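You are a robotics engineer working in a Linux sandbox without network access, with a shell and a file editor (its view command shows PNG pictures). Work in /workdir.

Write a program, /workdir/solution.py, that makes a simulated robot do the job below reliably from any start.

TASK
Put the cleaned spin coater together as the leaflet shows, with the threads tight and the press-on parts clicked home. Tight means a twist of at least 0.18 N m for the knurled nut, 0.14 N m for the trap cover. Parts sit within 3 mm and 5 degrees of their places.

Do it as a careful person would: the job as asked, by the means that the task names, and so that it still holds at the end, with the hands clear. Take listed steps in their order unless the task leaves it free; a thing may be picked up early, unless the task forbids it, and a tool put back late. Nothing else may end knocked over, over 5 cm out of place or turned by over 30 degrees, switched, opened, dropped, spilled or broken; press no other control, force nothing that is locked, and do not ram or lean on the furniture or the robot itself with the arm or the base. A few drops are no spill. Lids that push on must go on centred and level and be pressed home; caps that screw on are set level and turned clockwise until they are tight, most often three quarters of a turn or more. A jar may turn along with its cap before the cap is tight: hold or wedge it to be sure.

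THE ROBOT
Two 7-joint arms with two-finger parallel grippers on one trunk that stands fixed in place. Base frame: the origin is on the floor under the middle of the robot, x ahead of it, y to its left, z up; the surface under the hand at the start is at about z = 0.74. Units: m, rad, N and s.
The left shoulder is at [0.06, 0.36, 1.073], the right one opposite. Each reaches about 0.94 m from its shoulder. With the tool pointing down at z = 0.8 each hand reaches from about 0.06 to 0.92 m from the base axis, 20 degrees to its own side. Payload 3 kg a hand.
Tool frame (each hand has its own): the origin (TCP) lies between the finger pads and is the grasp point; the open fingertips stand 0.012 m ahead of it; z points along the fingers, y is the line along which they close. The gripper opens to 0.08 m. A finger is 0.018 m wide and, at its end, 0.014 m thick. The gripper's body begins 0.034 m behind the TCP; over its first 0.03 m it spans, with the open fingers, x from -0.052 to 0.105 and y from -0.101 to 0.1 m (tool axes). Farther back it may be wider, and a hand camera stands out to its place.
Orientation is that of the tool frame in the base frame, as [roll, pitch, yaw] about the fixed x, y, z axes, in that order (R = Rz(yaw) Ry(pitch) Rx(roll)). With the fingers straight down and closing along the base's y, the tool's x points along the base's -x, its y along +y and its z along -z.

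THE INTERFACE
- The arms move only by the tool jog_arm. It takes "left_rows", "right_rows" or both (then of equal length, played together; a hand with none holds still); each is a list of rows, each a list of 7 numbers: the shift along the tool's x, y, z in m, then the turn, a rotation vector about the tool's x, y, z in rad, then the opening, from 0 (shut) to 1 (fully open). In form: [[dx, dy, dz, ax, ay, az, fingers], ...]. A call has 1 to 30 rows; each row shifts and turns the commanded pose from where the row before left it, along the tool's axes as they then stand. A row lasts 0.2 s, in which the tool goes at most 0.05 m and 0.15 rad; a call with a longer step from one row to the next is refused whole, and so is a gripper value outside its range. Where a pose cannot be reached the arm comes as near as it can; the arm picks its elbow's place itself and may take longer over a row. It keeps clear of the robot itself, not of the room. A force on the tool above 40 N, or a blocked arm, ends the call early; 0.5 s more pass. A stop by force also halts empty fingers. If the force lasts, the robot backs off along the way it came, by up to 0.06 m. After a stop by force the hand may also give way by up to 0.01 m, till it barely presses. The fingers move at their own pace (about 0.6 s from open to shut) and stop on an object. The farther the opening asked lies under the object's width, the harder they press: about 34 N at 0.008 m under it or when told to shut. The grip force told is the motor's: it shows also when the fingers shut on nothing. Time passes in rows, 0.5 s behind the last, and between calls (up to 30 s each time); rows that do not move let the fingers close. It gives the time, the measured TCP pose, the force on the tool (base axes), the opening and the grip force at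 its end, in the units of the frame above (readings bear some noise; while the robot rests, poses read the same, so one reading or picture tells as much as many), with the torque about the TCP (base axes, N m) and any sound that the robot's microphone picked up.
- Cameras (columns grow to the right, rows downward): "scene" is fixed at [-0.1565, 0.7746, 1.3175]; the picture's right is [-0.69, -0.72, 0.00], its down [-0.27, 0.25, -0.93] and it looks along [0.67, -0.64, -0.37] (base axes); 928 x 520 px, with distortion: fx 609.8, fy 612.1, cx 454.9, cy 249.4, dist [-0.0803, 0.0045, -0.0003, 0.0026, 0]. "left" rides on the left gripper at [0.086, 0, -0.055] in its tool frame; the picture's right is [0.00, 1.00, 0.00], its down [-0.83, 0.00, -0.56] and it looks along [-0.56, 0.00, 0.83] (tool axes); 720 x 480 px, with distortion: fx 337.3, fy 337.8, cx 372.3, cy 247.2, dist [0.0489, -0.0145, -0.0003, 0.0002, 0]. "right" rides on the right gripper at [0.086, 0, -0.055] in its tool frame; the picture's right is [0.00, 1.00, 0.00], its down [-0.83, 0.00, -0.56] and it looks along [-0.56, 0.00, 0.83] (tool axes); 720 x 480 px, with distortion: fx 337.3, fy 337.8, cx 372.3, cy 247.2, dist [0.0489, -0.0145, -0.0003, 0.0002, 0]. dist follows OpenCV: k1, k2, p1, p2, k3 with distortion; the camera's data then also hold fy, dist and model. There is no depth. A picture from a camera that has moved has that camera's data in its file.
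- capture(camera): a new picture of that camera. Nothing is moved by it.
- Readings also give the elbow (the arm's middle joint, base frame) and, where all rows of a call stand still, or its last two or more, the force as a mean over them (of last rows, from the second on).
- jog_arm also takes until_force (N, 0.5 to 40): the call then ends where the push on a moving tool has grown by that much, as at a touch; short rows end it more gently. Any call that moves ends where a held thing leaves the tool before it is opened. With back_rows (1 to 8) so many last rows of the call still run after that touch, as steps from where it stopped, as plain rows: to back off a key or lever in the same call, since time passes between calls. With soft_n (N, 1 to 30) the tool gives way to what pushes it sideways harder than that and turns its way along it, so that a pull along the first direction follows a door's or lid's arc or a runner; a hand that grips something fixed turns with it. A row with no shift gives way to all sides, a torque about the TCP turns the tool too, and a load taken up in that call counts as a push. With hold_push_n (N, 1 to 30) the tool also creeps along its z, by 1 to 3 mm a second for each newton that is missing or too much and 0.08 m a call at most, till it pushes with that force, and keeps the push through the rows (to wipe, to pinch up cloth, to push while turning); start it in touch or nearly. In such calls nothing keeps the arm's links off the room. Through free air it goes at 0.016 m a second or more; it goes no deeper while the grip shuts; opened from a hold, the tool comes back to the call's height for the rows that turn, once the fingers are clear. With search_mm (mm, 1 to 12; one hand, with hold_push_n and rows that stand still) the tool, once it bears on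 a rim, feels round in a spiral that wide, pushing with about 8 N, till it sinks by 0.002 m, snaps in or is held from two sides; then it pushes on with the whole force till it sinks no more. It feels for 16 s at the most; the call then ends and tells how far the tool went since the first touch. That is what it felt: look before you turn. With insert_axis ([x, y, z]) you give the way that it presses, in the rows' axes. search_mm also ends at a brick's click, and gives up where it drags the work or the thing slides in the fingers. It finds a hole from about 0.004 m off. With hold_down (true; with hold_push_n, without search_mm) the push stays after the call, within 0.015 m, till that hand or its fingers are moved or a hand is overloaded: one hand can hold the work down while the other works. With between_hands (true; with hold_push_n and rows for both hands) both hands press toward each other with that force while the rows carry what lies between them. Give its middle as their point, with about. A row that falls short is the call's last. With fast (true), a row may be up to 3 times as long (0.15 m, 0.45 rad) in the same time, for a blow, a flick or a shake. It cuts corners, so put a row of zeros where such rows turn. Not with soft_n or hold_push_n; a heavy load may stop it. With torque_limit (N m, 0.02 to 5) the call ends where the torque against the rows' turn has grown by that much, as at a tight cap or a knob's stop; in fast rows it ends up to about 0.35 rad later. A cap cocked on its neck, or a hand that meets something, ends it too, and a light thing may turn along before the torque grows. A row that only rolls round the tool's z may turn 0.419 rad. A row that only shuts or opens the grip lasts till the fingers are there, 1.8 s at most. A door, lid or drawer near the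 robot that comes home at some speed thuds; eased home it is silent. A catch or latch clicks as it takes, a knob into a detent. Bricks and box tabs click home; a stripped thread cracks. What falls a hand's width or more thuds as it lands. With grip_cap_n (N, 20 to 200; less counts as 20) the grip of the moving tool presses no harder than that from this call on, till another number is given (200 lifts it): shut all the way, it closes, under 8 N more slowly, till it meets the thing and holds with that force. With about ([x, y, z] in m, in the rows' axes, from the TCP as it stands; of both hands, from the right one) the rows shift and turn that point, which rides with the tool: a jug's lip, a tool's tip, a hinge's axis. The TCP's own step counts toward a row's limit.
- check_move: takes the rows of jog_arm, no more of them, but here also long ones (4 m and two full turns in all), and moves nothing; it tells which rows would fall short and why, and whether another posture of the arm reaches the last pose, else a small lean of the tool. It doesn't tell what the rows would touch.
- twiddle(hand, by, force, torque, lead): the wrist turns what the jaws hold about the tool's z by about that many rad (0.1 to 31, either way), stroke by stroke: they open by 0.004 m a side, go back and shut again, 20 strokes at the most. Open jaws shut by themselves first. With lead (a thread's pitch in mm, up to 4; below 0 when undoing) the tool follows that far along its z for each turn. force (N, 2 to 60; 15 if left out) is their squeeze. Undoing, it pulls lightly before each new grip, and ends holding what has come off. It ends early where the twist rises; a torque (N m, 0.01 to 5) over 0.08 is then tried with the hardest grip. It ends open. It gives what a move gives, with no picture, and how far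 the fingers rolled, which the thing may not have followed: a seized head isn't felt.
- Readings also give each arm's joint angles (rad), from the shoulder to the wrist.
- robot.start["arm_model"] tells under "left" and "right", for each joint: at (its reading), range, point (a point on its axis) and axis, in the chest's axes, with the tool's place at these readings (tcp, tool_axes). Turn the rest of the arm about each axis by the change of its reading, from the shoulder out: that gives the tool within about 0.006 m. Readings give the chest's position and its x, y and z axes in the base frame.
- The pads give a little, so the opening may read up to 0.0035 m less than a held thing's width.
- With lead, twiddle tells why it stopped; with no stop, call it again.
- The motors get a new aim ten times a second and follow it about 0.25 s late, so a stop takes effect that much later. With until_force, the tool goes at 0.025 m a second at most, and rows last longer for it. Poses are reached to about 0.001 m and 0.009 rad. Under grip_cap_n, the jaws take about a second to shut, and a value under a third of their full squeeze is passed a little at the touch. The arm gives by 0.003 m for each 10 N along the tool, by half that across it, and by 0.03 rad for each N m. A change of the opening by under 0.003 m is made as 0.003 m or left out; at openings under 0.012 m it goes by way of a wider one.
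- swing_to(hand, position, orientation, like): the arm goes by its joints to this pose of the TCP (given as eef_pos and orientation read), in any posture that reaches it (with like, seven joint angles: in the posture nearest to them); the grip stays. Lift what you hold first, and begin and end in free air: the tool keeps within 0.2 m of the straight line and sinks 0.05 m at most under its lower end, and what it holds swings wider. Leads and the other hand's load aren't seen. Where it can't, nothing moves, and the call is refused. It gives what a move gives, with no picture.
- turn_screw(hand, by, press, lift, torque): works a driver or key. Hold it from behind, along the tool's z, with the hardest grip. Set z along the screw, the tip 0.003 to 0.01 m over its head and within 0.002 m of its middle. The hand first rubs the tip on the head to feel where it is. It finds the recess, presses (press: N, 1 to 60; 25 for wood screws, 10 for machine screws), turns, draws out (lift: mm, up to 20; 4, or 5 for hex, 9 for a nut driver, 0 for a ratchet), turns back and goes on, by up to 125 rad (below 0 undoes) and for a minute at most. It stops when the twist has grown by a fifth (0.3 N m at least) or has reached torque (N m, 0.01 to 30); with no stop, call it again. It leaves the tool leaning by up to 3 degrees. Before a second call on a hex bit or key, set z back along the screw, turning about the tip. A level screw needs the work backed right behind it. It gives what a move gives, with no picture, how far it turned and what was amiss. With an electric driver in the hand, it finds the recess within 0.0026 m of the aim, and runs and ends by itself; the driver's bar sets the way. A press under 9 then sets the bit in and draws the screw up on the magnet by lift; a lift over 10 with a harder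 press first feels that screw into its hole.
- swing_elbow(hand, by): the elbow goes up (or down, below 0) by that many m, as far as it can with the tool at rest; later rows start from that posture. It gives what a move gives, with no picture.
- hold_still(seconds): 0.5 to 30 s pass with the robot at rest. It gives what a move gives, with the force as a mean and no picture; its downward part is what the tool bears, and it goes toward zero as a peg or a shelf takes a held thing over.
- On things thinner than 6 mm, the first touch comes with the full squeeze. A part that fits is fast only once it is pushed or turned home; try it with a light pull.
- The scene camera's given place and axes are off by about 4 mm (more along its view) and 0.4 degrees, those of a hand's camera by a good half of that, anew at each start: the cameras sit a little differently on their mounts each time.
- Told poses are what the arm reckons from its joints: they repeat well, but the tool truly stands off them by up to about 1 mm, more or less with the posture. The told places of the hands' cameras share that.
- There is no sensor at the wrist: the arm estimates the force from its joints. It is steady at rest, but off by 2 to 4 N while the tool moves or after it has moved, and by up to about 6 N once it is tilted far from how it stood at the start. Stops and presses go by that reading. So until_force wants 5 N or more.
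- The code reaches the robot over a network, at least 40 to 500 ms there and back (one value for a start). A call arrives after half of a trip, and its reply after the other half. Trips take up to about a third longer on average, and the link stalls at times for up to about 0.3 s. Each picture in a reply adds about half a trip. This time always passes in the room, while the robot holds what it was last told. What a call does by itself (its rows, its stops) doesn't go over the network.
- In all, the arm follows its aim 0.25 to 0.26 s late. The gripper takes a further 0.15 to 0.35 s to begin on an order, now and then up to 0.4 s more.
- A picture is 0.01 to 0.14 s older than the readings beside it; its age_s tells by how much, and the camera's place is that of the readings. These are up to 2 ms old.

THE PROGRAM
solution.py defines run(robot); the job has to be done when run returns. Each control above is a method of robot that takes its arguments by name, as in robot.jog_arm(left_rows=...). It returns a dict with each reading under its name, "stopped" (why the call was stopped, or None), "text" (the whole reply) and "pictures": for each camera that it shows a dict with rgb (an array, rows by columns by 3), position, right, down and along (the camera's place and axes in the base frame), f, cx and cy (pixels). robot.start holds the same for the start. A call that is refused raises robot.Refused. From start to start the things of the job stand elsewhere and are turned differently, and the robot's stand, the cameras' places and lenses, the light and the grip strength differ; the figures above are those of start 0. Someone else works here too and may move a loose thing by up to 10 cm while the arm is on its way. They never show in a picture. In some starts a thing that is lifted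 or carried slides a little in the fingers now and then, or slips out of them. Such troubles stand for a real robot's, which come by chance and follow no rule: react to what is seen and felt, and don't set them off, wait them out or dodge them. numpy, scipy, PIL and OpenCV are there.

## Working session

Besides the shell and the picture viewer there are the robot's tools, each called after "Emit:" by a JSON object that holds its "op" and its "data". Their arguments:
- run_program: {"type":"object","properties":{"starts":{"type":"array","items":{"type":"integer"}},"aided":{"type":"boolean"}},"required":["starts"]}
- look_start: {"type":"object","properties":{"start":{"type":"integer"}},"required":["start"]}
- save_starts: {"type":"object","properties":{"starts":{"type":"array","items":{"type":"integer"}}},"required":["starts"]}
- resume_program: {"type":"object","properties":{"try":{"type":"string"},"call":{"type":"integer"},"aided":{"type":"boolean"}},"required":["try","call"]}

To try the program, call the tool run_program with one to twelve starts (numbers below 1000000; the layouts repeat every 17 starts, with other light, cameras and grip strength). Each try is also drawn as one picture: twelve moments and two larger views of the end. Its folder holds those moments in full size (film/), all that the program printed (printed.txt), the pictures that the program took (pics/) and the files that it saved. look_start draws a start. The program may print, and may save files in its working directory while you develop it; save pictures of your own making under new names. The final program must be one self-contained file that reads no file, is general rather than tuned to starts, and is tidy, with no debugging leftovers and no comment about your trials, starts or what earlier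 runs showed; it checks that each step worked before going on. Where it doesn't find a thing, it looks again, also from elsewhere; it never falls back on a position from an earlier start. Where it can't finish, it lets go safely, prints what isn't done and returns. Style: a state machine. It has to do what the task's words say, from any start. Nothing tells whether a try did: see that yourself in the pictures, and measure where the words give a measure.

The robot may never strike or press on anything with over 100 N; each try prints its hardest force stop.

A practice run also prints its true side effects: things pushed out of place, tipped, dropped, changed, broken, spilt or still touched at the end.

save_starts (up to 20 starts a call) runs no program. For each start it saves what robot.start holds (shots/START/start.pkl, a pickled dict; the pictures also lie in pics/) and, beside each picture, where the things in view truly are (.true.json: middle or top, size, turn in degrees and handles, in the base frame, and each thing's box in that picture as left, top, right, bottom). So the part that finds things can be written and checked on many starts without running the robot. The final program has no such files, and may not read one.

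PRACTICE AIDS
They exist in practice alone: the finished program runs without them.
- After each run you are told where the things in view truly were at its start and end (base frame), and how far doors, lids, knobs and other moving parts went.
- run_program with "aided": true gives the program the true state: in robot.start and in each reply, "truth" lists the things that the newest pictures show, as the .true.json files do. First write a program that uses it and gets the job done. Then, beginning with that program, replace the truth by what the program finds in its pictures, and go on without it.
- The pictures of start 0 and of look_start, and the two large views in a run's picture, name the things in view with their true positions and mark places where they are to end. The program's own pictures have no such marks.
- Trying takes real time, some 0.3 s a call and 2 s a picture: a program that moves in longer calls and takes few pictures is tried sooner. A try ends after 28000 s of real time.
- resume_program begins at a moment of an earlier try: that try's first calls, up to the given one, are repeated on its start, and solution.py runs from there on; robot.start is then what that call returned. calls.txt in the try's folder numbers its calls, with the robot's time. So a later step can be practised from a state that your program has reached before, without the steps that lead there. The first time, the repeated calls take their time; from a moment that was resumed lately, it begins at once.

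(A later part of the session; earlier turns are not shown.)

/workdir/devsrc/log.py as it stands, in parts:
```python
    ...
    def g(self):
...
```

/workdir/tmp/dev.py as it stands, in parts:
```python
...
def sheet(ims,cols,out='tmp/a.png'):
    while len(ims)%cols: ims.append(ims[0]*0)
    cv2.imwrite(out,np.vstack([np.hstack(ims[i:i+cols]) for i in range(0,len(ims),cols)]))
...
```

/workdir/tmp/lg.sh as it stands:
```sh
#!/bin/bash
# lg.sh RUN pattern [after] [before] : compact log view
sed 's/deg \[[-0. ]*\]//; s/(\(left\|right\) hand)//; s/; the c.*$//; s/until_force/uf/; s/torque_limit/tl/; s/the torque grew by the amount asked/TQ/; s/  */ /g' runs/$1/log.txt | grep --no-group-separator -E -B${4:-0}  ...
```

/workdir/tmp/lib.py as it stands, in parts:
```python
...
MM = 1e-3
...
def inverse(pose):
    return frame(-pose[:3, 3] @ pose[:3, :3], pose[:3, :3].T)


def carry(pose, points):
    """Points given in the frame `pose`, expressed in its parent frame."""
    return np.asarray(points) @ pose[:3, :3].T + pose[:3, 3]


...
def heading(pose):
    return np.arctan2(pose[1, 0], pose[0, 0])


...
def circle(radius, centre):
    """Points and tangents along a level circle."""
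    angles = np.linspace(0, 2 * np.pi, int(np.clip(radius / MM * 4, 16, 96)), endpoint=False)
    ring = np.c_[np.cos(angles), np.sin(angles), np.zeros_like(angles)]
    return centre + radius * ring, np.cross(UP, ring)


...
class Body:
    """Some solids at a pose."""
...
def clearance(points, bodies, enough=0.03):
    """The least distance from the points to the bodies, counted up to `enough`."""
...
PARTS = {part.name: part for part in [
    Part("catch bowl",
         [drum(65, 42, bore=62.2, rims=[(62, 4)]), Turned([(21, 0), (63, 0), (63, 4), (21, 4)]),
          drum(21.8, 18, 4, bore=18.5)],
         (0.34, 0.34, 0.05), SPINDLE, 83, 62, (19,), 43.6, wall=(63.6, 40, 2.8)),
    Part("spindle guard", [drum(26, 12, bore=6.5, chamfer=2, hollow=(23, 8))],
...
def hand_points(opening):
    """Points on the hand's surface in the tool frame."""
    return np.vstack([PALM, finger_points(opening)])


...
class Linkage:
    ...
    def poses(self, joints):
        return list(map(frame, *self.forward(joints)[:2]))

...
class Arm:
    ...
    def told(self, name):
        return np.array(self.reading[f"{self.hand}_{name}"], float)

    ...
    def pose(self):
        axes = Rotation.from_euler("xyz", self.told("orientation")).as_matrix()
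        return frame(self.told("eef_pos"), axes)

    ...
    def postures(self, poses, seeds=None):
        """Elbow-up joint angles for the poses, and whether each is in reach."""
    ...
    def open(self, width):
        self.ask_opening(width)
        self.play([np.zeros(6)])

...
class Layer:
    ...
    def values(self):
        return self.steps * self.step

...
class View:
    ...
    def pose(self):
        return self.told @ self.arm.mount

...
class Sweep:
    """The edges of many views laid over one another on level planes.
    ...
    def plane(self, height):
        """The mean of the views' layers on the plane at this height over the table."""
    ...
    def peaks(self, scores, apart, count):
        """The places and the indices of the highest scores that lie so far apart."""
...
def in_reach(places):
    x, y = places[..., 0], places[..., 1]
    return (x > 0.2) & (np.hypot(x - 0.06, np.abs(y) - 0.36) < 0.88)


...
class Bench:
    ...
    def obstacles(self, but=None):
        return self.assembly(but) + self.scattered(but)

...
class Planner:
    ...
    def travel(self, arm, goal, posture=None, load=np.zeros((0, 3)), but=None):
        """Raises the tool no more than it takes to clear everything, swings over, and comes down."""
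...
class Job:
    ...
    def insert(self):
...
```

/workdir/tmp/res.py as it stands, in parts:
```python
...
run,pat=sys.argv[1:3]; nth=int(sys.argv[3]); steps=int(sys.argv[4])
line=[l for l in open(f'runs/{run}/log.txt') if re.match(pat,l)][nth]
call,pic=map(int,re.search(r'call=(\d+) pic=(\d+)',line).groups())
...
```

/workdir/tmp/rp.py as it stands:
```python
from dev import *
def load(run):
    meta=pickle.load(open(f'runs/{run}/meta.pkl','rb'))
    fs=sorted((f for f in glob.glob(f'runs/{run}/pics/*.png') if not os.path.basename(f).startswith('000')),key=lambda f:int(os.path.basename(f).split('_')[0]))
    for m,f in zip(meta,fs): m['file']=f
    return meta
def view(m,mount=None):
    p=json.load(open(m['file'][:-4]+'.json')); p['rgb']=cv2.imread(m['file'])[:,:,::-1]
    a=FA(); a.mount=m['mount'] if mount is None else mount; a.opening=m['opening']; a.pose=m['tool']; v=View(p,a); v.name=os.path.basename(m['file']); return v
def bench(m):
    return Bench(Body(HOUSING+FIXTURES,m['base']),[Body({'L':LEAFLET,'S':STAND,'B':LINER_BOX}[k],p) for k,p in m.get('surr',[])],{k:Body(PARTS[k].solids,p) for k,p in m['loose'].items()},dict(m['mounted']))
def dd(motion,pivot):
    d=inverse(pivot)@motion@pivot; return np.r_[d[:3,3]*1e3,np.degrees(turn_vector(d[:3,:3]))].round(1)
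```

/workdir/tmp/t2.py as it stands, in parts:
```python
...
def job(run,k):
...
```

View /workdir/tmp/a.png

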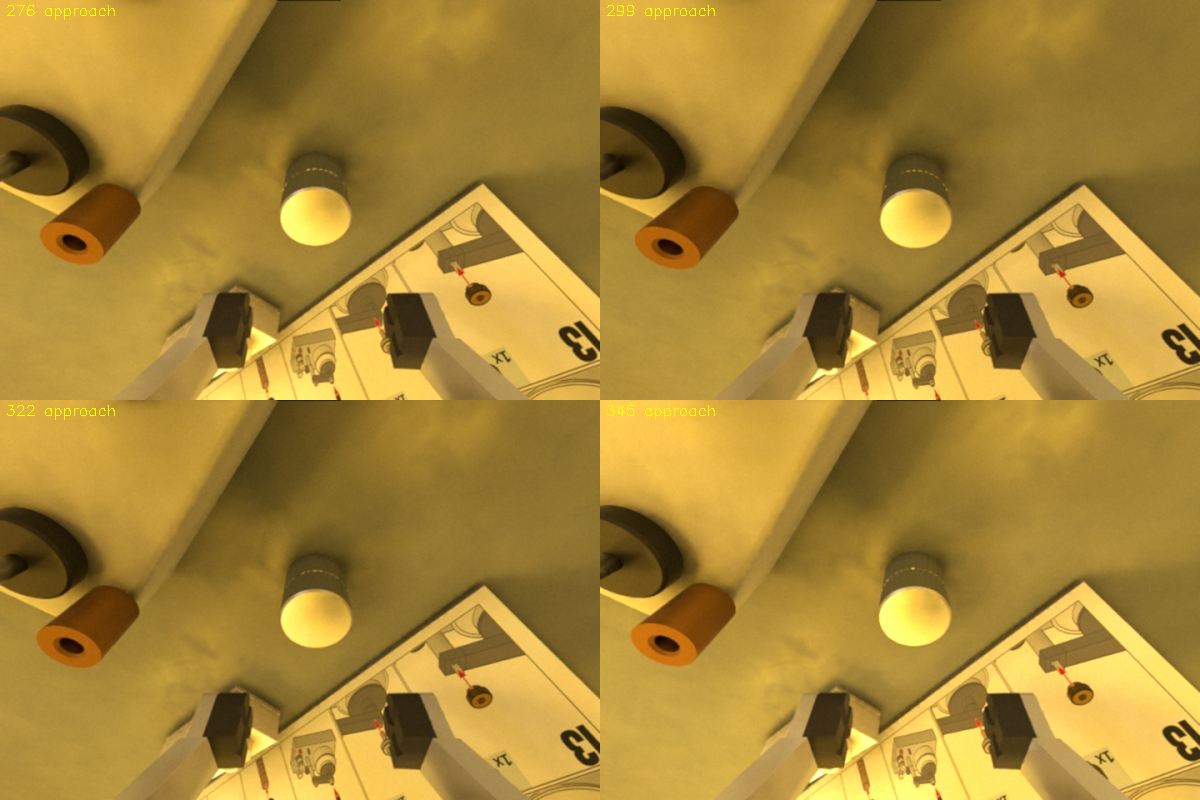

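```bash
cd /workdir && W=200 tmp/lg.sh 025_start1 "fingers' way" 1 6 | head -30;  W=200 tmp/lg.sh 025_start13 "fingers' way" 1 6 | head -30; cat > tmp/k1.py <<'E'
from rp import *
import sys
run,k=sys.argv[1],int(sys.argv[2])
M=load(run); m=M[k-1]; b=bench(m)
print(m['state'],m['part'],m['tool'].round(3).tolist(),m['opening'])
for s,p in m['surr']: print(s,p[:3,3].round(3),np.degrees(heading(p)))
print(b.loose[m['part']].pose[:3,3]*1000)
t=m['truth']; t=t['things'] if isinstance(t,dict) else t
for x in t:
    d=carry(inverse(m['tool']),np.array(x['centre']))
    if np.hypot(*d[:2])<.2: print(x['name'],x['centre'],x['tilt'],x['foot_top_z'],'tool',d[:2]*1000,'known' if x['name'] in b.loose or x['name'] in b.mounted else '')
E
python3 tmp/k1.py 025_start1 186; python3 tmp/k1.py 025_start13 107; python3 - <<'E'
import sys; sys.path.insert(0,'tmp')
from rp import *
ims=[cv2.imread(load(r)[k-1]['file']) for r,k in (('025_start1',186),('025_start13',107))]
cv2.imwrite('tmp/a.png',np.hstack(ims))
E
```

```text
CHOOSE splash ring t=1346 call=787 pic=185
 plan left tilt 0 room 7.0 splash ring final True q [ 0. 0.9 -0. 1.3 0. 1. -0.5] cpu 1
APPROACH splash ring t=1346 call=787 pic=185
 fit refit d [-0.2 -0. 0. ] sup 0.82 n 342
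GRASP splash ring t=1354 call=792 pic=186
 play {'uf': 8.0} 6 F [-0.3 1.1 1.6] Mz 0.27 op 13.8 row 6 : TOUCH
 !!NOTE splash ring grasp something is in the fingers' way
RECOVER splash ring t=1358 call=794 pic=186
CHOOSE fragment adapter t=734 call=442 pic=106
 plan left tilt 0 room 7.0 splash ring final True q [ 0.4 0.8 -0. 1.5 0. 0.9 -0.3] cpu 1
APPROACH splash ring t=734 call=442 pic=106
 fit refit d [-0. 0.6 0. ] sup 0.81 n 341
GRASP splash ring t=748 call=452 pic=107
 play {'uf': 8.0} 7 F [-0.5 0.7 2.6] Mz 0.01 op 12.9 row 7 : TOUCH
 !!NOTE splash ring grasp something is in the fingers' way
RECOVER splash ring t=752 call=454 pic=107
approach splash ring [[-0.866, 0.5, 0.003, 0.809], [0.5, 0.866, -0.003, 0.331], [-0.004, -0.002, -1.0, 0.846], [0.0, 0.0, 0.0, 1.0]] 0.0138
L [0.83 0.05 0.74] -0.1710805586521675
S [ 0.76 -0.06  0.74] 90.01853651493252
B [0.95 0.73 0.74] 91.57026426291776
[830.88 368.79 740.  ]
splash ring [0.831, 0.368, 0.759] 0 [0.74, 0.779] tool [-0.32 42.79] known
approach splash ring [[-0.764, 0.645, 0.003, 0.736], [0.645, 0.764, -0.001, 0.106], [-0.003, 0.001, -1.0, 0.847], [0.0, 0.0, 0.0, 1.0]] 0.0129
L [ 0.82 -0.31  0.74] -3.727828967218599
S [ 0.76 -0.36  0.74] 90.05574261195426
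B [0.95 0.43 0.74] 92.22471366163987
[764.05 139.31 740.  ]
splash ring [0.765, 0.14, 0.759] 0 [0.74, 0.779] tool [-0.1  44.76] known
syringe filter [0.727, 0.07, 0.759] 130 [0.731, 0.788] tool [-16.25 -33.23] known
```

View /workdir/tmp/a.png

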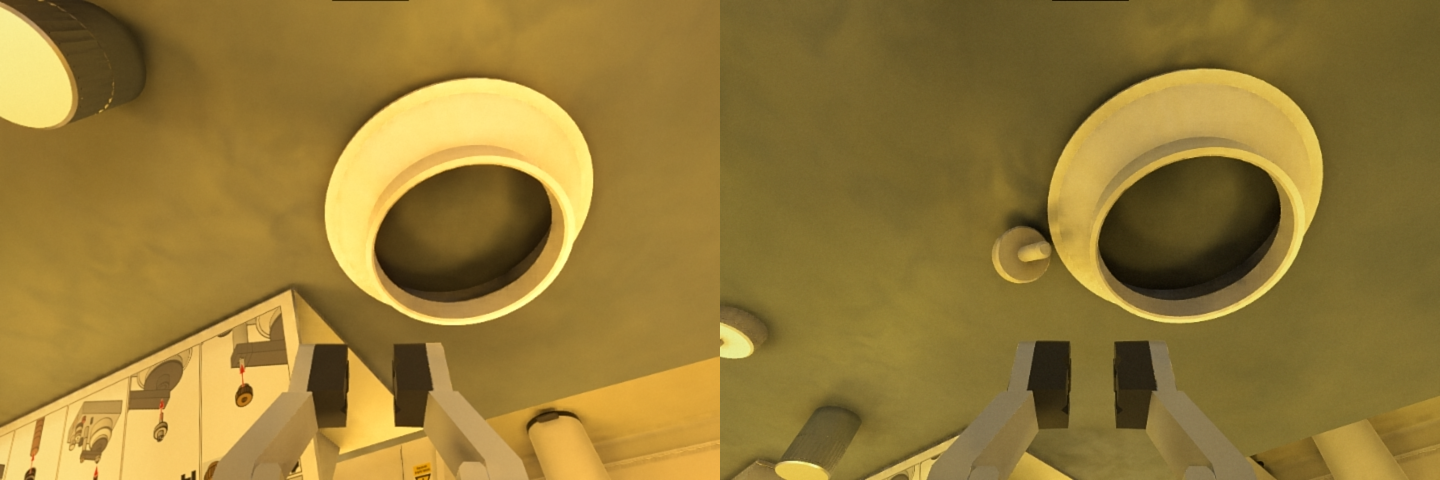

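```bash
cd /workdir && python3 - <<'E'
import glob,re
n=0
for f in sorted(glob.glob('runs/02[2-5]*/log.txt')):
    L=open(f).read().split('\n')
    for i,l in enumerate(L):
        if l.startswith('GRASP'):
            n+=1
            for k in L[i+1:i+2]:
                if 'TOUCH' in k: print(f[5:-8],l,k[:110],'|',L[i+2][:60])
print(n)
E
grep -n "GRASP splash ring" -A3 runs/025_start1/log.txt | cut -c1-160; python3 - <<'E'
import sys; sys.path.insert(0,'tmp')
from rp import *
M=load('025_start1')
for k in range(183,212):
    m=M[k-1]; t=m['truth']; t=t['things'] if isinstance(t,dict) else t
    r=[(x['centre'],x['yaw'],x['tilt']) for x in t if x['name']=='splash ring']
    if r and m['state']!='survey' or k in(198,199,200): print(k,m['state'],m['tool'][:3,3].round(4).tolist(),r)
E
```

```text
025_start1 GRASP splash ring t=1354 call=792 pic=186     play {'until_force': 8.0} 6  F [-0.3  1.1  1.6] Mz 0.27 op 13.8  row 6 (left hand): TOUCH; the c  |   !!NOTE splash ring grasp something is in the fingers' way
025_start13 GRASP splash ring t=748 call=452 pic=107     play {'until_force': 8.0} 7  F [-0.5  0.7  2.6] Mz 0.01 op 12.9  row 7 (left hand): TOUCH; the c  |   !!NOTE splash ring grasp something is in the fingers' way
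025_start4 GRASP trap cover t=2151 call=1214 pic=276     play {'until_force': 8.0} 6  F [-0.4 -0.5 -1.4] Mz -0.03 op 47.6  row 6 (left hand): TOUCH; the c  |   !!NOTE trap cover grasp something is in the fingers' way
025_start4 GRASP trap cover t=2332 call=1316 pic=299     play {'until_force': 8.0} 6  F [ 0.6 -1.   1.6] Mz 0.06 op 47.6  row 6 (left hand): TOUCH; the c  |   !!NOTE trap cover grasp something is in the fingers' way
025_start4 GRASP trap cover t=2524 call=1423 pic=322     play {'until_force': 8.0} 7  F [-0.1 -0.5 -0.8] Mz -0.02 op 47.6  row 6 (left hand): TOUCH; the c  |   !!NOTE trap cover grasp something is in the fingers' way
025_start4 GRASP trap cover t=2711 call=1528 pic=345     play {'until_force': 8.0} 7  F [-1.2 -2.5 -0.4] Mz -0.13 op 47.6  row 7 (left hand): TOUCH; the c  |   !!NOTE trap cover grasp something is in the fingers' way
486
204:GRASP splash ring t=1354 call=792 pic=186
205-    play {'until_force': 8.0} 6  F [-0.3  1.1  1.6] Mz 0.27 op 13.8  row 6 (left hand): TOUCH; the c 
206-  !!NOTE splash ring grasp something is in the fingers' way
207-RECOVER splash ring t=1358 call=794 pic=186
--
231:GRASP splash ring t=1524 call=885 pic=210
232-    play {'until_force': 8.0} 6  F [ 0.6  0.5 -0.7] Mz 0.23 op 13.1   
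233-    fit refit d [-0.2  0.1  0.4] deg [0. 0. 0.] sup 0.79 n 616
234-    fit refit d [-0.9 -0.6  0. ] deg [0. 0. 0.] sup 0.79 n 240
--
261:GRASP splash ring t=1698 call=985 pic=236
262-    play {'until_force': 8.0} 7  F [ 1.5  0.7 -0.2] Mz 0.28 op 13.6   
263-    fit refit d [-0.1  0.1  0.1] deg [0. 0. 0.] sup 0.80 n 618
264-    fit refit d [-0.1 -0.8  0. ] deg [0. 0. 0.] sup 0.80 n 240
183 seek [0.4593, 0.1037, 0.8802] [([0.831, 0.368, 0.759], -157.0, 0)]
184 seek [0.4593, 0.1033, 0.8806] [([0.831, 0.368, 0.759], -157.0, 0)]
185 approach [0.4506, 0.082, 0.8294] [([0.831, 0.368, 0.759], -157.0, 0)]
186 approach [0.8091, 0.3314, 0.8462] [([0.831, 0.368, 0.759], -157.0, 0)]
198 survey [0.6908, 0.6396, 1.0802] [([0.775, 0.355, 0.759], -162.0, 0)]
199 survey [0.7105, 0.3996, 1.0806] [([0.775, 0.355, 0.759], -162.0, 0)]
200 survey [0.6899, 0.1608, 1.0797] [([0.775, 0.355, 0.759], -162.0, 0)]
205 seek [0.7755, 0.3565, 0.8405] [([0.775, 0.355, 0.759], -162.0, 0)]
206 seek [0.7754, 0.3561, 0.8398] [([0.775, 0.355, 0.759], -162.0, 0)]
207 seek [0.7754, 0.3557, 0.8401] [([0.775, 0.355, 0.759], -162.0, 0)]
208 seek [0.7746, 0.3553, 0.8395] [([0.775, 0.355, 0.759], -162.0, 0)]
209 seek [0.7756, 0.3558, 0.8401] [([0.775, 0.355, 0.759], -162.0, 0)]
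210 approach [0.7533, 0.318, 0.8467] [([0.775, 0.355, 0.759], -162.0, 0)]
211 grasp [0.7526, 0.3176, 0.782] [([0.775, 0.355, 0.759], -162.0, 0)]
```

```bash
cd /workdir && awk '/pic=9[89]|pic=10[0-7]/{p=1} /pic=108/{p=0} p' runs/025_start13/log.txt | cut -c1-170 | head -60; python3 - <<'E'
import sys; sys.path.insert(0,'tmp')
from rp import *
M=load('025_start13')
for k in range(96,108):
    m=M[k-1]; t=m['truth']; t=t['things'] if isinstance(t,dict) else t
    r=[(x['name'][:8],x['centre'],x['yaw'],x['tilt']) for x in t if x['name'] in('syringe filter','fragment adapter')]
    print(k,m['state'],m['hand'],m['tool'][:3,3].round(3).tolist(),r)
E
```

```text
BRING large chuck t=676 call=400 pic=99
    truth-held [ 0.3 -0.3 -0.7] tilt 0
    fit has_slid d [ 0.  -0.3  0.1] deg [-0.  0.  0.] sup 0.75 n 417
    fit has_slid d [-0.  -0.9  0.4] deg [-0.  -0.1 -0. ] sup 0.82 n 423
    fit has_slid d [-0.  -0.9  0.4] deg [-0.  -0.2  0. ] sup 0.82 n 423
    fit refit_base d [ 0.2  0.  -0.1] deg [0.  0.  0.2] sup 0.67 n 631
    room 7.0 q [ 0.6  0.1 -0.   2.4  0.   0.5 -0. ] planned [ 0.6  0.1  0.   2.4  0.   0.5 -0. ]
INSERT large chuck t=684 call=405 pic=100
    play {'until_force': 8} 9 foot 106.4 off [-0.1  0.4] F [-0.4 -0.9  1.9] Mz -0.01 op 48.6  row 5 (right hand): TOUCH; the  
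    play {'hold_push_n': 10, 'search_mm': 4} 10 foot 97.5 off [-0.   0.8] F [-0.4 -1.2  1.8] Mz 0.01 op 48.6  row 10 (right hand): it sank and bears again, or is held fro
    play {'until_force': 14} 3 foot 97.4 off [-0.  1.] F [-0.9 -1.2  2.5] Mz -0.01 op 48.6  row 3 (right hand): TOUCH; the  
      press [ 0.6 -0.   4.2] z 860.0 F [-2.9 -2.3  9.8] 
      press [0.8 0.  3.5] z 859.9 F [-5.6 -4.4 19.3] 
    play {} 1 foot 96.3 off [-0.1  1.2] F [-3.8 -2.7 20.3] Mz 0.03 op 48.6 snap  
      press [ 1.1 -0.   2. ] z 859.0 F [-3.8 -2.7 20.3] snap
      press [-2.3  0.2 -8.5] z 859.0 F [ 0.2 -0.6  1.3] snap
RELEASE large chuck t=697 call=415 pic=100
INSPECT large chuck t=700 call=417 pic=100
    fit refit_base d [-0.  -0.4  0.3] deg [0. 0. 0.] sup 0.58 n 704
    fit refit d [ 0.4 -0.8  0. ] deg [0. 0. 0.] sup 0.88 n 493
    mounted large chuck [-0.4 -0.7 -0.3] 
CHOOSE large chuck t=700 call=418 pic=101
    plan right tilt 8 room 7.0 fragment adapter final True q [ 0.4  1.1 -0.   1.  -0.   0.9 -3.1] cpu 0
APPROACH fragment adapter t=700 call=418 pic=101
    swing dt 6.4 dq 3.0 off 0.04 [ 0.6  0.1  0.   2.5  0.   0.4 -0. ] [ 0.4  1.1  0.   1.  -0.   0.9 -3. ] [ 0.4  1.1 -0.   1.  -0.   0.9 -3.1] thud
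    fit refit d [0.6 0.3 0. ] deg [0. 0. 0.] sup 0.83 n 202
GRASP fragment adapter t=707 call=422 pic=102
    play {'until_force': 8.0} 6  F [-0.7  0.3  1.4] Mz 0.09 op 67.7   
    fit refit d [ 0.1 -0.1 -0. ] deg [0. 0. 0.] sup 0.78 n 398
    fit refit d [-0.4  1.5  0. ] deg [0. 0. 0.] sup 0.70 n 167
    hold [-0.3  0.7 15.3] op 55.4 gf 40.1
BRING fragment adapter t=715 call=429 pic=104
    truth-held [ 0.5 -0.4  0.4] tilt 0
    fit has_slid d [ 0.  -0.2 -0. ] deg [-0.  0.  0.] sup 0.51 n 166
    fit has_slid d [-0.  -0.2 -0.1] deg [-0.  0.  0.] sup 0.51 n 166
    fit has_slid d [-0.  -0.3  0.7] deg [-0.  -1.1 -0. ] sup 0.54 n 168
    fit refit_base d [-0.3 -0.4  0.4] deg [ 0.   0.  -0.3] sup 0.77 n 979
    fit refit d [-0. -0.  0.] deg [0. 0. 0.] sup 0.91 n 484
    room 7.0 q [ 0.6  0.2 -0.   2.2 -0.   0.9 -0. ] planned [ 0.6  0.2 -0.   2.2 -0.   0.9 -0. ]
INSERT fragment adapter t=722 call=433 pic=105
    play {'until_force': 8} 7 foot 111.3 off [-0.2  0.9] F [-0.8  2.8  1.9] Mz -0.08 op 55.4  row 7 (right hand): TOUCH; the  
    play {'until_force': 8.0} 2 foot 111.4 off [-0.3  0.9] F [0.2 8.5 0.4] Mz -0.11 op 55.4   
RELEASE fragment adapter t=731 call=439 pic=105
INSPECT fragment adapter t=734 call=441 pic=105
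    fit refit_base d [0.3 0.8 0. ] deg [0.  0.  0.2] sup 0.65 n 626
    fit refit d [ 0.1 -1.2  0. ] deg [0. 0. 0.] sup 0.72 n 202
    mounted fragment adapter [ 0.2  0.5 -0. ] 
CHOOSE fragment adapter t=734 call=442 pic=106
    plan left tilt 0 room 7.0 splash ring final True q [ 0.4  0.8 -0.   1.5  0.   0.9 -0.3] cpu 1
APPROACH splash ring t=734 call=442 pic=106
    fit refit d [-0.   0.6  0. ] deg [0. 0. 0.] sup 0.81 n 341
GRASP splash ring t=748 call=452 pic=107
    play {'until_force': 8.0} 7  F [-0.5  0.7  2.6] Mz 0.01 op 12.9  row 7 (left hand): TOUCH; the c 
  !!NOTE splash ring grasp something is in the fingers' way
RECOVER splash ring t=752 call=454 pic=107
    play {'until_force': 25} 2  F [ 0.2 -0.6 -1.7] Mz 0.03 op 12.9   
SURVEY splash ring t=756 call=456 pic=107
    fit refit_base d [-0.4 -0.   0. ] deg [ 0.   0.  -0.1] sup 0.67 n 8233
FIND splash ring t=833 call=522 pic=125
    rest splash ring [764.  139.3 759.7] tilt 0 like 0.83
96 seek right [0.612, -0.147, 0.84] [('fragment', [0.805, -0.023, 0.745], -14.0, 0), ('syringe ', [0.73, -0.012, 0.762], 66.0, 0)]
97 approach right [0.619, -0.149, 0.827] [('fragment', [0.805, -0.023, 0.745], -14.0, 0), ('syringe ', [0.73, -0.012, 0.762], 66.0, 0)]
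98 grasp right [0.611, -0.145, 0.763] [('fragment', [0.805, -0.023, 0.745], -14.0, 0), ('syringe ', [0.73, -0.012, 0.762], 66.0, 0)]
99 grasp right [0.611, -0.145, 0.763] [('fragment', [0.805, -0.023, 0.745], -14.0, 0), ('syringe ', [0.73, -0.012, 0.762], 66.0, 0)]
100 bring right [0.505, -0.08, 0.93] [('fragment', [0.805, -0.023, 0.745], -14.0, 0), ('syringe ', [0.73, -0.012, 0.762], 66.0, 0)]
101 inspect right [0.478, -0.097, 0.903] [('fragment', [0.805, -0.023, 0.745], -14.0, 0), ('syringe ', [0.73, -0.012, 0.762], 66.0, 0)]
102 approach right [0.796, -0.026, 0.819] [('fragment', [0.805, -0.023, 0.745], -14.0, 0), ('syringe ', [0.727, 0.07, 0.759], -110.0, 130)]
103 grasp right [0.803, -0.022, 0.755] [('fragment', [0.805, -0.023, 0.745], -14.0, 0), ('syringe ', [0.727, 0.07, 0.759], -110.0, 130)]
104 grasp right [0.803, -0.022, 0.755] [('fragment', [0.805, -0.022, 0.745], -14.0, 0), ('syringe ', [0.727, 0.07, 0.759], -110.0, 130)]
105 bring right [0.508, -0.077, 0.924] [('fragment', [0.507, -0.078, 0.914], 179.0, 0), ('syringe ', [0.727, 0.07, 0.759], -110.0, 130)]
106 inspect right [0.489, -0.091, 0.911] [('fragment', [0.482, -0.094, 0.857], 179.0, 0), ('syringe ', [0.727, 0.07, 0.759], -110.0, 130)]
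107 approach left [0.736, 0.106, 0.847] [('fragment', [0.482, -0.094, 0.857], 179.0, 0), ('syringe ', [0.727, 0.07, 0.759], -110.0, 130)]
```

```bash
cd /workdir && cat > tmp/k2.py <<'E'
from rp import *
import sys
# truth moves of parts that were not being handled
for run in sys.argv[1:]:
    try: M=load(run)
    except Exception as e: continue
    last={}
    for i,m in enumerate(M):
        t=m['truth']
        if not t: continue
        t=t['things'] if isinstance(t,dict) else t
        for x in t:
            n={'coater lid':'lid'}.get(x['name'],x['name']); c=np.array(x['centre'])
            if n in last:
                k,c0,y0,t0=last[n]; d=np.linalg.norm(c-c0)
                handled=any(mm['part']==n and mm['state'] in('grasp','bring','offer','take','inspect') for mm in M[k:i+1])
                if d>.012 and not handled and n!='coater base': print(run,n,'pics',k+1,i+1,M[k]['state'],m['state'],m['part'],'d %.0f'%(d*1e3),c0,c,'yaw',y0,x['yaw'],'tilt',t0,x['tilt'])
            last[n]=(i,c,x['yaw'],x['tilt'])
E
python3 tmp/k2.py $(ls runs | grep -E '^0(14|16|17|19|21|25)_') | cut -c1-200; grep -c thud runs/02[35]*/log.txt
```

```text
014_start1 lid pics 53 54 inspect approach lid d 70 [0.41 0.71 0.75] [0.46 0.76 0.75] yaw -105.0 -105.0 tilt 0 0
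014_start1 resist syringe pics 140 141 approach survey syringe head d 15 [0.43 0.21 0.97] [0.43 0.2  0.98] yaw 156.0 -176.0 tilt 0 7
017_start39 spindle guard pics 54 55 inspect approach spindle guard d 88 [ 0.52 -0.05  0.75] [ 0.44 -0.07  0.75] yaw -166.0 -163.0 tilt 0 0
019_start55 dispense arm pics 104 105 carry carry dispense arm d 409 [0.58 0.15 0.97] [0.8  0.46 0.81] yaw -90.0 164.0 tilt 0 0
019_start55 dispense arm pics 106 107 carry approach dispense arm d 56 [0.8  0.46 0.8 ] [0.8  0.46 0.75] yaw 164.0 164.0 tilt 0 0
019_start61 resist syringe pics 122 123 carry approach resist syringe d 55 [ 0.38 -0.14  0.81] [ 0.38 -0.14  0.75] yaw 53.0 55.0 tilt 90 90
019_start63 spindle guard pics 33 34 inspect approach spindle guard d 62 [ 0.52 -0.11  0.75] [ 0.56 -0.06  0.75] yaw 12.0 15.0 tilt 0 0
019_start63 spindle guard pics 34 35 approach survey spindle guard d 38 [ 0.56 -0.06  0.75] [ 0.59 -0.04  0.75] yaw 15.0 15.0 tilt 0 0
025_start1 splash ring pics 186 187 approach survey splash ring d 57 [0.83 0.37 0.76] [0.78 0.35 0.76] yaw -157.0 -162.0 tilt 0 0
025_start1 large chuck pics 372 373 bring inspect small chuck d 20 [0.51 0.14 0.81] [0.49 0.15 0.82] yaw -73.0 -52.0 tilt 0 43
025_start13 syringe filter pics 101 102 inspect approach fragment adapter d 82 [ 0.73 -0.01  0.76] [0.73 0.07 0.76] yaw 66.0 -110.0 tilt 0 130
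025_start13 syringe filter pics 138 139 grasp survey splash ring d 33 [0.73 0.07 0.76] [0.76 0.07 0.75] yaw -105.0 110.0 tilt 128 67
025_start13 syringe filter pics 400 401 grasp bring syringe head d 67 [ 0.48 -0.09  0.92] [ 0.49 -0.08  0.99] yaw 90.0 82.0 tilt 2 2
025_start13 resist syringe pics 400 401 grasp bring syringe head d 67 [ 0.48 -0.09  0.97] [ 0.49 -0.08  1.04] yaw 97.0 89.0 tilt 2 2
025_start13 syringe filter pics 401 402 bring survey syringe head d 67 [ 0.49 -0.08  0.99] [ 0.48 -0.09  0.92] yaw 82.0 90.0 tilt 2 2
025_start13 resist syringe pics 401 402 bring survey syringe head d 67 [ 0.49 -0.08  1.04] [ 0.48 -0.09  0.97] yaw 89.0 103.0 tilt 2 2
025_start4 knurled nut pics 143 144 approach grasp speed knob d 74 [ 0.64 -0.1   0.75] [ 0.57 -0.14  0.75] yaw 111.0 111.0 tilt 0 0
025_start4 syringe filter pics 502 503 grasp bring syringe head d 66 [0.58 0.15 0.92] [0.59 0.14 0.98] yaw -45.0 -5.0 tilt 2 2
025_start4 resist syringe pics 502 503 grasp bring syringe head d 66 [0.58 0.15 0.97] [0.59 0.14 1.04] yaw 150.0 -169.0 tilt 2 2
025_start4 syringe filter pics 503 504 bring bring syringe head d 20 [0.59 0.14 0.98] [0.61 0.13 0.99] yaw -5.0 15.0 tilt 2 13
025_start8 catch bowl pics 304 305 shove survey syringe filter d 12 [0.62 0.04 0.82] [0.62 0.03 0.82] yaw -112.0 -112.0 tilt 0 0
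025_start8 spindle guard pics 304 305 shove survey syringe filter d 12 [0.62 0.04 0.82] [0.62 0.03 0.82] yaw 172.0 172.0 tilt 0 0
025_start8 fragment adapter pics 304 305 shove survey syringe filter d 12 [0.62 0.04 0.86] [0.62 0.03 0.86] yaw -63.0 -63.0 tilt 0 0
025_start8 dispense arm pics 304 305 shove survey syringe filter d 13 [0.57 0.04 0.92] [0.57 0.03 0.92] yaw -180.0 -180.0 tilt 2 2
025_start8 large chuck pics 304 305 shove survey syringe filter d 13 [0.62 0.04 0.85] [0.62 0.03 0.85] yaw -168.0 -168.0 tilt 0 0
025_start8 trap cover pics 282 305 grasp survey syringe filter d 12 [ 0.45 -0.02  0.83] [ 0.45 -0.03  0.83] yaw -171.0 -171.0 tilt 0 0
025_start8 knurled nut pics 304 310 shove survey syringe filter d 12 [0.51 0.04 0.94] [0.52 0.03 0.94] yaw 75.0 75.0 tilt 0 0
025_start8 catch bowl pics 373 374 shove survey syringe filter d 22 [0.62 0.02 0.82] [ 0.62 -0.    0.82] yaw -111.0 -109.0 tilt 0 0
025_start8 spindle guard pics 373 374 shove survey syringe filter d 23 [0.62 0.02 0.82] [ 0.62 -0.01  0.82] yaw 173.0 175.0 tilt 0 0
025_start8 fragment adapter pics 373 374 shove survey syringe filter d 23 [0.62 0.02 0.86] [ 0.62 -0.01  0.86] yaw -63.0 -61.0 tilt 0 0
025_start8 splash ring pics 373 374 shove survey syringe filter d 22 [0.62 0.02 0.86] [ 0.62 -0.    0.86] yaw 68.0 70.0 tilt 0 0
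025_start8 lid pics 373 374 shove survey syringe filter d 22 [0.62 0.02 0.88] [ 0.62 -0.    0.88] yaw 72.0 74.0 tilt 0 0
025_start8 post sleeve pics 373 374 shove survey syringe filter d 26 [0.52 0.02 0.88] [ 0.52 -0.01  0.88] yaw 134.0 136.0 tilt 0 0
025_start8 dispense arm pics 373 374 shove survey syringe filter d 24 [0.57 0.02 0.92] [ 0.57 -0.01  0.92] yaw -179.0 -178.0 tilt 2 2
025_start8 waste jar pics 373 374 shove survey syringe filter d 28 [0.45 0.03 0.83] [0.46 0.   0.83] yaw 106.0 108.0 tilt 0 0
025_start8 medium chuck pics 373 374 shove survey syringe filter d 26 [ 0.52 -0.04  0.81] [ 0.52 -0.07  0.81] yaw -154.0 -152.0 tilt 0 0
025_start8 small chuck pics 373 374 shove survey syringe filter d 25 [0.52 0.08 0.81] [0.52 0.05 0.81] yaw -25.0 -23.0 tilt 0 0
025_start8 large chuck pics 373 374 shove survey syringe filter d 22 [0.62 0.02 0.85] [ 0.62 -0.01  0.85] yaw -167.0 -165.0 tilt 0 0
025_start8 trap cover pics 357 374 survey survey syringe filter d 27 [ 0.45 -0.04  0.83] [ 0.46 -0.07  0.83] yaw -170.0 -169.0 tilt 0 0
025_start8 vent cap pics 357 375 survey survey syringe filter d 28 [0.45 0.03 0.85] [0.46 0.   0.85] yaw -84.0 -83.0 tilt 0 0
025_start8 knurled nut pics 373 379 shove survey syringe filter d 26 [0.52 0.02 0.94] [ 0.52 -0.01  0.94] yaw 75.0 77.0 tilt 0 0
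025_start9 splash ring pics 75 76 survey seek splash ring d 13 [0.68 0.29 0.79] [0.66 0.29 0.79] yaw -51.0 -36.0 tilt 129 125
025_start9 splash ring pics 77 78 seek seek splash ring d 27 [0.66 0.3  0.79] [0.67 0.32 0.79] yaw -17.0 -6.0 tilt 131 134
runs/023_start85/log.txt:2
runs/023_start87/log.txt:1
runs/023_start88/log.txt:0
runs/023_start90/log.txt:0
runs/023_start91/log.txt:0
runs/023_start92/log.txt:2
runs/023_start96/log.txt:0
runs/023_start99/log.txt:0
runs/025_start1/log.txt:4
runs/025_start13/log.txt:6
runs/025_start16/log.txt:8
runs/025_start4/log.txt:10
runs/025_start8/log.txt:4
runs/025_start9/log.txt:6
```

```bash
cd /workdir && sed -n '418,423p' runs/025_start13/calls.txt; cat > tmp/k3.py <<'E'
from t2 import *
j,M=job('025_start13',101); arm=j.arm; pl=j.planner
goal=M[101]['tool']; (q,),_=arm.postures([goal],[np.array([.4,1.1,0,1,0,.9,-3.1])])
print(arm.told('joint angles'),q,j.bench.loose['syringe filter'].pose[:3,3])
arm.move=lambda *p,**k: print('move',[x[:3,3] for x in p])
def sw(g,post):
    J=np.linspace(arm.told('joint angles'),post,21)
    for P in arm.linkage.poses(J): print(P[:3,3]*1000, 'clear %.0f'%(1e3*clearance(carry(P,hand_points(.068)),[j.bench.loose['syringe filter']],.2)))
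arm.swing=sw
pl.travel(arm,goal,q)
E
python3 tmp/k3.py
```

```text
418 700.0 s capture
419 703.3 s swing_to
420 706.2 s swing_to
421 707.3 s jog_arm
422 707.5 s capture
423 708.9 s jog_arm
[ 0.56  0.08  0.    2.52  0.01  0.4  -0.02] [ 0.44  1.12 -0.01  0.99 -0.01  0.89 -3.05] [ 0.73 -0.01  0.74]
[477.7 -96.7 903.1] clear 200
[498.75 -87.58 903.78] clear 200
[519.53 -79.02 903.81] clear 200
[540.   -71.03 903.21] clear 190
[560.1  -63.62 902.  ] clear 170
[579.8  -56.81 900.19] clear 151
[599.03 -50.6  897.81] clear 135
[617.76 -45.   894.88] clear 121
[635.94 -40.   891.42] clear 110
[653.52 -35.62 887.45] clear 101
[670.46 -31.85 883.01] clear 95
[686.73 -28.69 878.12] clear 88
[702.27 -26.13 872.81] clear 82
[717.05 -24.17 867.11] clear 77
[731.03 -22.8  861.06] clear 69
[744.18 -22.01 854.69] clear 62
[756.47 -21.8  848.04] clear 59
[767.86 -22.15 841.13] clear 59
[778.33 -23.04 834.02] clear 55
[787.85 -24.46 826.73] clear 52
[796.4 -26.4 819.3] clear 48
move [array([ 0.8 , -0.03,  0.82])]
```

```bash
cd /workdir && cat tmp/g1.py | head -30; cat > tmp/k4.py <<'E'
# caches crowding planes of all surveys of aided runs, with the true places of the missing parts
from rp import *
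import sys
out=[]
for run in sys.argv[1:]:
    M=load(run); i=0; n=0
    while i<len(M):
        if M[i]['state']=='survey' and all(m['state']=='survey' for m in M[i:i+18]) and i+18<len(M):
            S=M[i:i+18]; k=i+18
            while M[k]['state']=='calibrate': k+=1
            nxt=M[k]; i+=18; n+=1
            if nxt['state']=='survey' and n==1: continue
            b=bench(nxt); tr={}
            for m in S:
                t=m['truth']; t=t['things'] if isinstance(t,dict) else t
                for x in t: tr[{'coater lid':'lid'}.get(x['name'],x['name'])]=x
            miss={p:tr[p] for p in PARTS if p not in b.loose and p not in b.mounted and p in tr}
            last={}
            for p in miss:
                for m in M[:i][::-1]:
                    if p in m['loose']: last[p]=Body(PARTS[p].solids,m['loose'][p]).ground; break
            key=[(p,tuple(np.round(x['centre'],2))) for p,x in miss.items()]
            if not miss or any(o['run']==run and o['key']==key and o['rep']>=1 for o in out): continue
            rep=sum(o['run']==run and o['key']==key for o in out)
            mount={h:[m['mount'] for m in M[k:] if m['hand']==h][0] if any(m['hand']==h for m in M[k:]) else None for h in('left','right')}
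            vs=[view(m,mount[m['hand']]) for m in S]
            pl=Sweep(vs,b.obstacles()).plane(10*MM)[...,2].astype(np.float16)
            out.append(dict(run=run,first=i-17,nxt=k+1,n=n,key=key,rep=rep,miss=miss,last=last,plane=pl,base=b.base.pose,loose={p:x.ground for p,x in b.loose.items()}))
            print(run,i-17,[(p,x['centre'],x['tilt']) for p,x in miss.items()],flush=True)
        else: i+=1
pickle.dump(out,open('tmp/planes.pkl','wb'))
E
time python3 tmp/k4.py 025_start1 025_start4 025_start8 025_start9 025_start13 025_start16 > tmp/k4.out; wc -l tmp/k4.out
```

```text
from rp import *
M=load('025_start1'); mt={m['hand']:m['mount'] for m in M[:30]}; vs=[view(m,mt[m['hand']]) for m in M[:18]]; b=bench(M[29]); part=PARTS['resist syringe']
print([(x.solids is STAND,x.solids is LINER_BOX,x.centre) for x in b.surroundings]); print({k[:12]:v.centre[:2] for k,v in b.loose.items() if np.linalg.norm(v.centre[:2]-(.335,-.172))<.15})
sw=Sweep(vs,b.obstacles()); sp=sw.strays(part.size,None,12)
for s in sp: x,m=find_resting(vs,part,s,b.obstacles(),15); print(s,'%.2f'%m)
x,m=find_resting(vs,part,np.array([.335,-.172,T]),b.obstacles(),15); print(x.centre,m)
59 tmp/k4.out
real	1m57.049s
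user	2m5.648s
sys	0m2.760s
```

```bash
cd /workdir && cat > tmp/k5.py <<'E'
from rp import *
D=pickle.load(open('tmp/planes.pkl','rb'))
C=Sweep.CELL; places=Sweep.CORNER+C*np.dstack(np.meshgrid(*map(np.arange,Sweep.SIZE))).astype(np.float32)
sw=Sweep([]); R=in_reach(places)
def rank(score,size,true):
    for r,(p,_) in enumerate(sw.peaks(score.astype(np.float32),max(size/2,18*MM),60)):
        if np.linalg.norm(p-true[:2])<6*MM+size/8+size/4*(size>.06): return r
    return 99
def crowd(pl,size):
    c=cv2.GaussianBlur(pl.astype(np.float32),(0,0),max(size/4,6*MM)/C); return np.maximum(c-np.median(c[R]),0)*R
first={}
for d in D:
    first.setdefault(d['run'],d)
    for p,x in d['miss'].items():
        size=PARTS[p].size; true=np.array(x['centre']); last=d['last'].get(p)
        if x['foot_top_z'][0]>.78 : print(d['run'],d['first'],p,'HIGH',x['centre'],x['tilt']); continue
        if p=='resist syringe' and last is None and d['n']>1: continue
        c=crowd(d['plane'],size); dist=None if last is None else np.linalg.norm(places-last[:2],axis=2)
        w=1 if last is None else 1/np.maximum(dist/.12,1)**1.5
        known=np.array([d['base'][:2,3],*[g[:2] for g in d['loose'].values()]])
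        near=np.min([np.linalg.norm(places[::4,::4]-k,axis=2) for k in known],0); near=cv2.resize(near,Sweep.SIZE)
        w2=1/np.maximum(near/.15,1)**1.5
        c0=crowd(first[d['run']]['plane'],size) if first[d['run']] is not d else 0*c
        new=np.maximum(c-cv2.dilate(c0,np.ones((9,9))),0)
        print(d['run'][4:],d['first'],p[:14].ljust(14),'tilt %3d'%x['tilt'],'d %4.0f'%(-1 if last is None else 1e3*np.linalg.norm(true[:2]-last[:2])),'near %3.0f'%(1e3*np.linalg.norm(known-true[:2],axis=1).min()),
              'now',rank(c*w,size,true),'| near',rank(c*w*w2,size,true),'| new',rank(new*w,size,true),'| new,weak',rank(new*np.sqrt(w),size,true))
E
time python3 tmp/k5.py | awk '!/now 0 \| near 0 \| new 0 \| new,weak 0/' | cut -c1-130
```

```text
start1 1 resist syringe tilt  90 d   -1 near 110 now 9 | near 0 | new 9 | new,weak 9
025_start1 70 large chuck HIGH [0.505, 0.142, 0.814] 0
025_start1 116 large chuck HIGH [0.505, 0.142, 0.814] 0
025_start1 187 large chuck HIGH [0.505, 0.142, 0.814] 0
025_start1 213 large chuck HIGH [0.505, 0.142, 0.814] 0
025_start1 255 large chuck HIGH [0.505, 0.142, 0.814] 0
025_start1 383 large chuck HIGH [0.488, 0.152, 0.817] 43
start1 383 post sleeve    tilt   0 d   53 near  91 now 0 | near 0 | new 99 | new,weak 99
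025_start1 424 large chuck HIGH [0.488, 0.152, 0.817] 43
025_start1 452 large chuck HIGH [0.488, 0.152, 0.817] 43
025_start1 470 large chuck HIGH [0.488, 0.152, 0.817] 43
start4 1 resist syringe tilt  90 d   -1 near  82 now 1 | near 0 | new 1 | new,weak 1
025_start4 157 bronze element HIGH [0.67, -0.026, 0.815] 0
025_start4 180 bronze element HIGH [0.67, -0.026, 0.815] 0
025_start4 198 bronze element HIGH [0.67, -0.026, 0.815] 0
025_start4 354 bronze element HIGH [0.669, -0.026, 0.815] 0
start4 354 medium chuck   tilt  66 d  200 near  74 now 99 | near 99 | new 99 | new,weak 99
start8 47 large chuck    tilt 180 d  198 near  93 now 99 | near 99 | new 99 | new,weak 99
start8 170 trap cover     tilt 180 d  143 near 172 now 99 | near 99 | new 99 | new,weak 99
start8 216 post sleeve    tilt   0 d   70 near  39 now 99 | near 99 | new 99 | new,weak 99
start9 1 resist syringe tilt  90 d   -1 near  48 now 2 | near 0 | new 2 | new,weak 2
start9 194 small chuck    tilt  90 d  347 near 112 now 11 | near 6 | new 0 | new,weak 0
start9 212 small chuck    tilt  90 d  347 near 112 now 9 | near 6 | new 0 | new,weak 99
start9 261 small chuck    tilt  90 d  347 near 112 now 10 | near 6 | new 0 | new,weak 0
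025_start9 261 medium chuck HIGH [0.544, 0.073, 0.814] 180
start9 283 small chuck    tilt  90 d  347 near 112 now 11 | near 7 | new 0 | new,weak 99
025_start9 283 medium chuck HIGH [0.544, 0.073, 0.814] 180
start9 337 small chuck    tilt  90 d  347 near 112 now 8 | near 5 | new 0 | new,weak 0
025_start9 337 medium chuck HIGH [0.544, 0.073, 0.814] 180
start9 337 dispense arm   tilt   0 d  139 near 147 now 1 | near 1 | new 1 | new,weak 1
start9 359 small chuck    tilt  90 d  347 near 112 now 15 | near 10 | new 0 | new,weak 1
025_start9 359 medium chuck HIGH [0.549, 0.073, 0.814] 180
start9 359 dispense arm   tilt   0 d    1 near 151 now 0 | near 0 | new 1 | new,weak 1
start9 381 small chuck    tilt  90 d  347 near 112 now 10 | near 7 | new 0 | new,weak 2
025_start9 381 medium chuck HIGH [0.554, 0.073, 0.814] 180
start9 381 dispense arm   tilt   0 d    1 near 154 now 0 | near 0 | new 1 | new,weak 1
start9 403 small chuck    tilt  90 d  348 near 112 now 11 | near 8 | new 0 | new,weak 5
025_start9 403 medium chuck HIGH [0.561, 0.073, 0.814] 180
start9 403 dispense arm   tilt   0 d    1 near 160 now 0 | near 0 | new 1 | new,weak 1
start9 442 small chuck    tilt  90 d  348 near 113 now 13 | near 5 | new 2 | new,weak 3
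025_start9 442 medium chuck HIGH [0.561, 0.073, 0.814] 180
start13 1 resist syringe tilt  90 d   -1 near  53 now 2 | near 0 | new 2 | new,weak 2
start13 42 spindle guard  tilt   0 d   94 near  69 now 99 | near 99 | new 99 | new,weak 99
start13 108 splash ring    tilt   0 d    1 near 291 now 0 | near 1 | new 0 | new,weak 0
start13 139 syringe filter tilt  67 d   33 near 233 now 99 | near 99 | new 99 | new,weak 99
real	0m9.912s
user	0m9.759s
sys	0m0.352s
```

```bash
cd /workdir && cat > tmp/k6.py <<'E'
from rp import *
D=pickle.load(open('tmp/planes.pkl','rb'))
C=Sweep.CELL; ims=[]
for run,f,p in (('025_start4',354,'medium chuck'),('025_start8',47,'large chuck'),('025_start8',170,'trap cover'),('025_start8',216,'post sleeve'),('025_start13',42,'spindle guard'),('025_start13',139,'syringe filter')):
    d=[d for d in D if d['run']==run and d['first']==f][0]; t=np.array(d['miss'][p]['centre'][:2]); c=((t-Sweep.CORNER)/C).astype(int)
    im=d['plane'][c[1]-80:c[1]+80,c[0]-80:c[0]+80].astype(np.float32); im=cv2.resize((im/.3).clip(0,1)*255,(320,320)).astype('u1'); im=cv2.cvtColor(im,8); cv2.circle(im,(160,160),3,(0,0,255),-1); cv2.putText(im,p,(3,15),0,.5,(0,255,255)); ims.append(im)
    L=open(f'runs/{run}/log.txt').read().split('\n'); i=[k for k,l in enumerate(L) if l.startswith('FIND') and l.endswith('pic=%d'%(f+17))][0]
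    print(run,f,t); print('\n'.join(l[:110] for l in L[i:i+14] if 'rest' in l or l[:4] in('SEEK','CHOO')))
sheet(ims,3)
E
python3 tmp/k6.py
```

```text
025_start4 354 [ 0.71 -0.12]
    rest medium chuck [ 705.9 -111.9  755.7] tilt 66 like 0.59
    rest medium chuck [474.9 117.9 756. ] tilt 90 like 0.24
    rest medium chuck [492.   44.8 756. ] tilt 66 like 0.30
    rest medium chuck [846.2  67.9 756. ] tilt 90 like 0.31
    rest medium chuck [599.2 -55.  755.9] tilt 66 like 0.22
SEEK medium chuck t=2899 call=1648 pic=371
    rest medium chuck [ 705.6 -111.9  756. ] tilt 66 like 0.62
SEEK medium chuck t=2960 call=1668 pic=376
CHOOSE medium chuck t=2960 call=1668 pic=376
025_start8 47 [ 0.8  -0.07]
    rest large chuck [794.6 -64.1 743.5] tilt 180 like 0.45
    rest large chuck [657.5 -58.9 765. ] tilt 90 like 0.34
    rest large chuck [751.8 164.4 759.9] tilt 44 like 0.15
    rest large chuck [709.3  66.1 764.9] tilt 90 like 0.19
SEEK large chuck t=416 call=272 pic=64
    rest large chuck [797.9 -68.2 743.3] tilt 180 like 0.65
SEEK large chuck t=469 call=288 pic=69
CHOOSE large chuck t=469 call=288 pic=69
025_start8 170 [ 0.67 -0.18]
    rest trap cover [ 676.1 -176.2  761. ] tilt 180 like 0.48
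    rest trap cover [ 665.1 -169.5  761. ] tilt 0 like 0.16
    rest trap cover [667.3 -76.4 758.5] tilt 90 like 0.30
    rest trap cover [ 496.5 -142.2  761. ] tilt 180 like 0.24
    rest trap cover [722.9  80.4 758.6] tilt 90 like 0.28
    rest trap cover [624.1 -39.3 758.5] tilt 90 like 0.38
SEEK trap cover t=1292 call=814 pic=187
    rest trap cover [ 672.7 -177.   761.1] tilt 180 like 0.64
SEEK trap cover t=1340 call=830 pic=192
CHOOSE trap cover t=1340 call=830 pic=192
025_start8 216 [ 0.76 -0.41]
    rest post sleeve [ 758.6 -407.3  769.2] tilt 180 like 0.72
    rest post sleeve [ 784.2 -286.3  752.7] tilt 90 like 0.27
    rest post sleeve [ 918.4 -457.6  752.5] tilt 90 like 0.31
    rest post sleeve [ 857.2 -390.8  752.6] tilt 90 like 0.20
    rest post sleeve [ 859.7 -262.9  752.6] tilt 90 like 0.29
    rest post sleeve [ 766.3 -342.   752.5] tilt 90 like 0.18
SEEK post sleeve t=1598 call=1012 pic=233
    rest post sleeve [ 759.  -406.8  769.1] tilt 180 like 0.73
SEEK post sleeve t=1647 call=1029 pic=238
CHOOSE post sleeve t=1647 call=1029 pic=238
025_start13 42 [ 0.58 -0.33]
    rest spindle guard [ 582.8 -328.2  746.6] tilt 0 like 0.85
SEEK spindle guard t=380 call=241 pic=59
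    rest spindle guard [ 582.7 -328.1  746.2] tilt 0 like 0.86
SEEK spindle guard t=432 call=257 pic=64
CHOOSE spindle guard t=432 call=257 pic=64
025_start13 139 [0.76 0.07]
    rest splash ring [722.5  72.2 759.6] tilt 0 like 0.81
    rest splash ring [ 880.6 -122.2  788.1] tilt 127 like 0.20
    rest splash ring [600.3 -89.7 788.2] tilt 127 like 0.19
    rest splash ring [480.1  29.1 788.2] tilt 127 like 0.16
    rest splash ring [ 746.7 -178.4  788.1] tilt 127 like 0.16
    rest splash ring [706.1  55.6 788.2] tilt 127 like 0.43
    rest splash ring [722.5  72.2 759.6] tilt 0 like 0.82
    rest splash ring [ 968.  -858.7  759.5] tilt 0 like 0.38
    rest syringe filter [754.1  71.4 755. ] tilt 67 like 0.42
    rest syringe filter [648.6  70.  755.2] tilt 67 like 0.31
    rest syringe filter [733.5   8.6 755. ] tilt 90 like 0.20
    rest syringe filter [ 853.1 -112.   755. ] tilt 90 like 0.23
```

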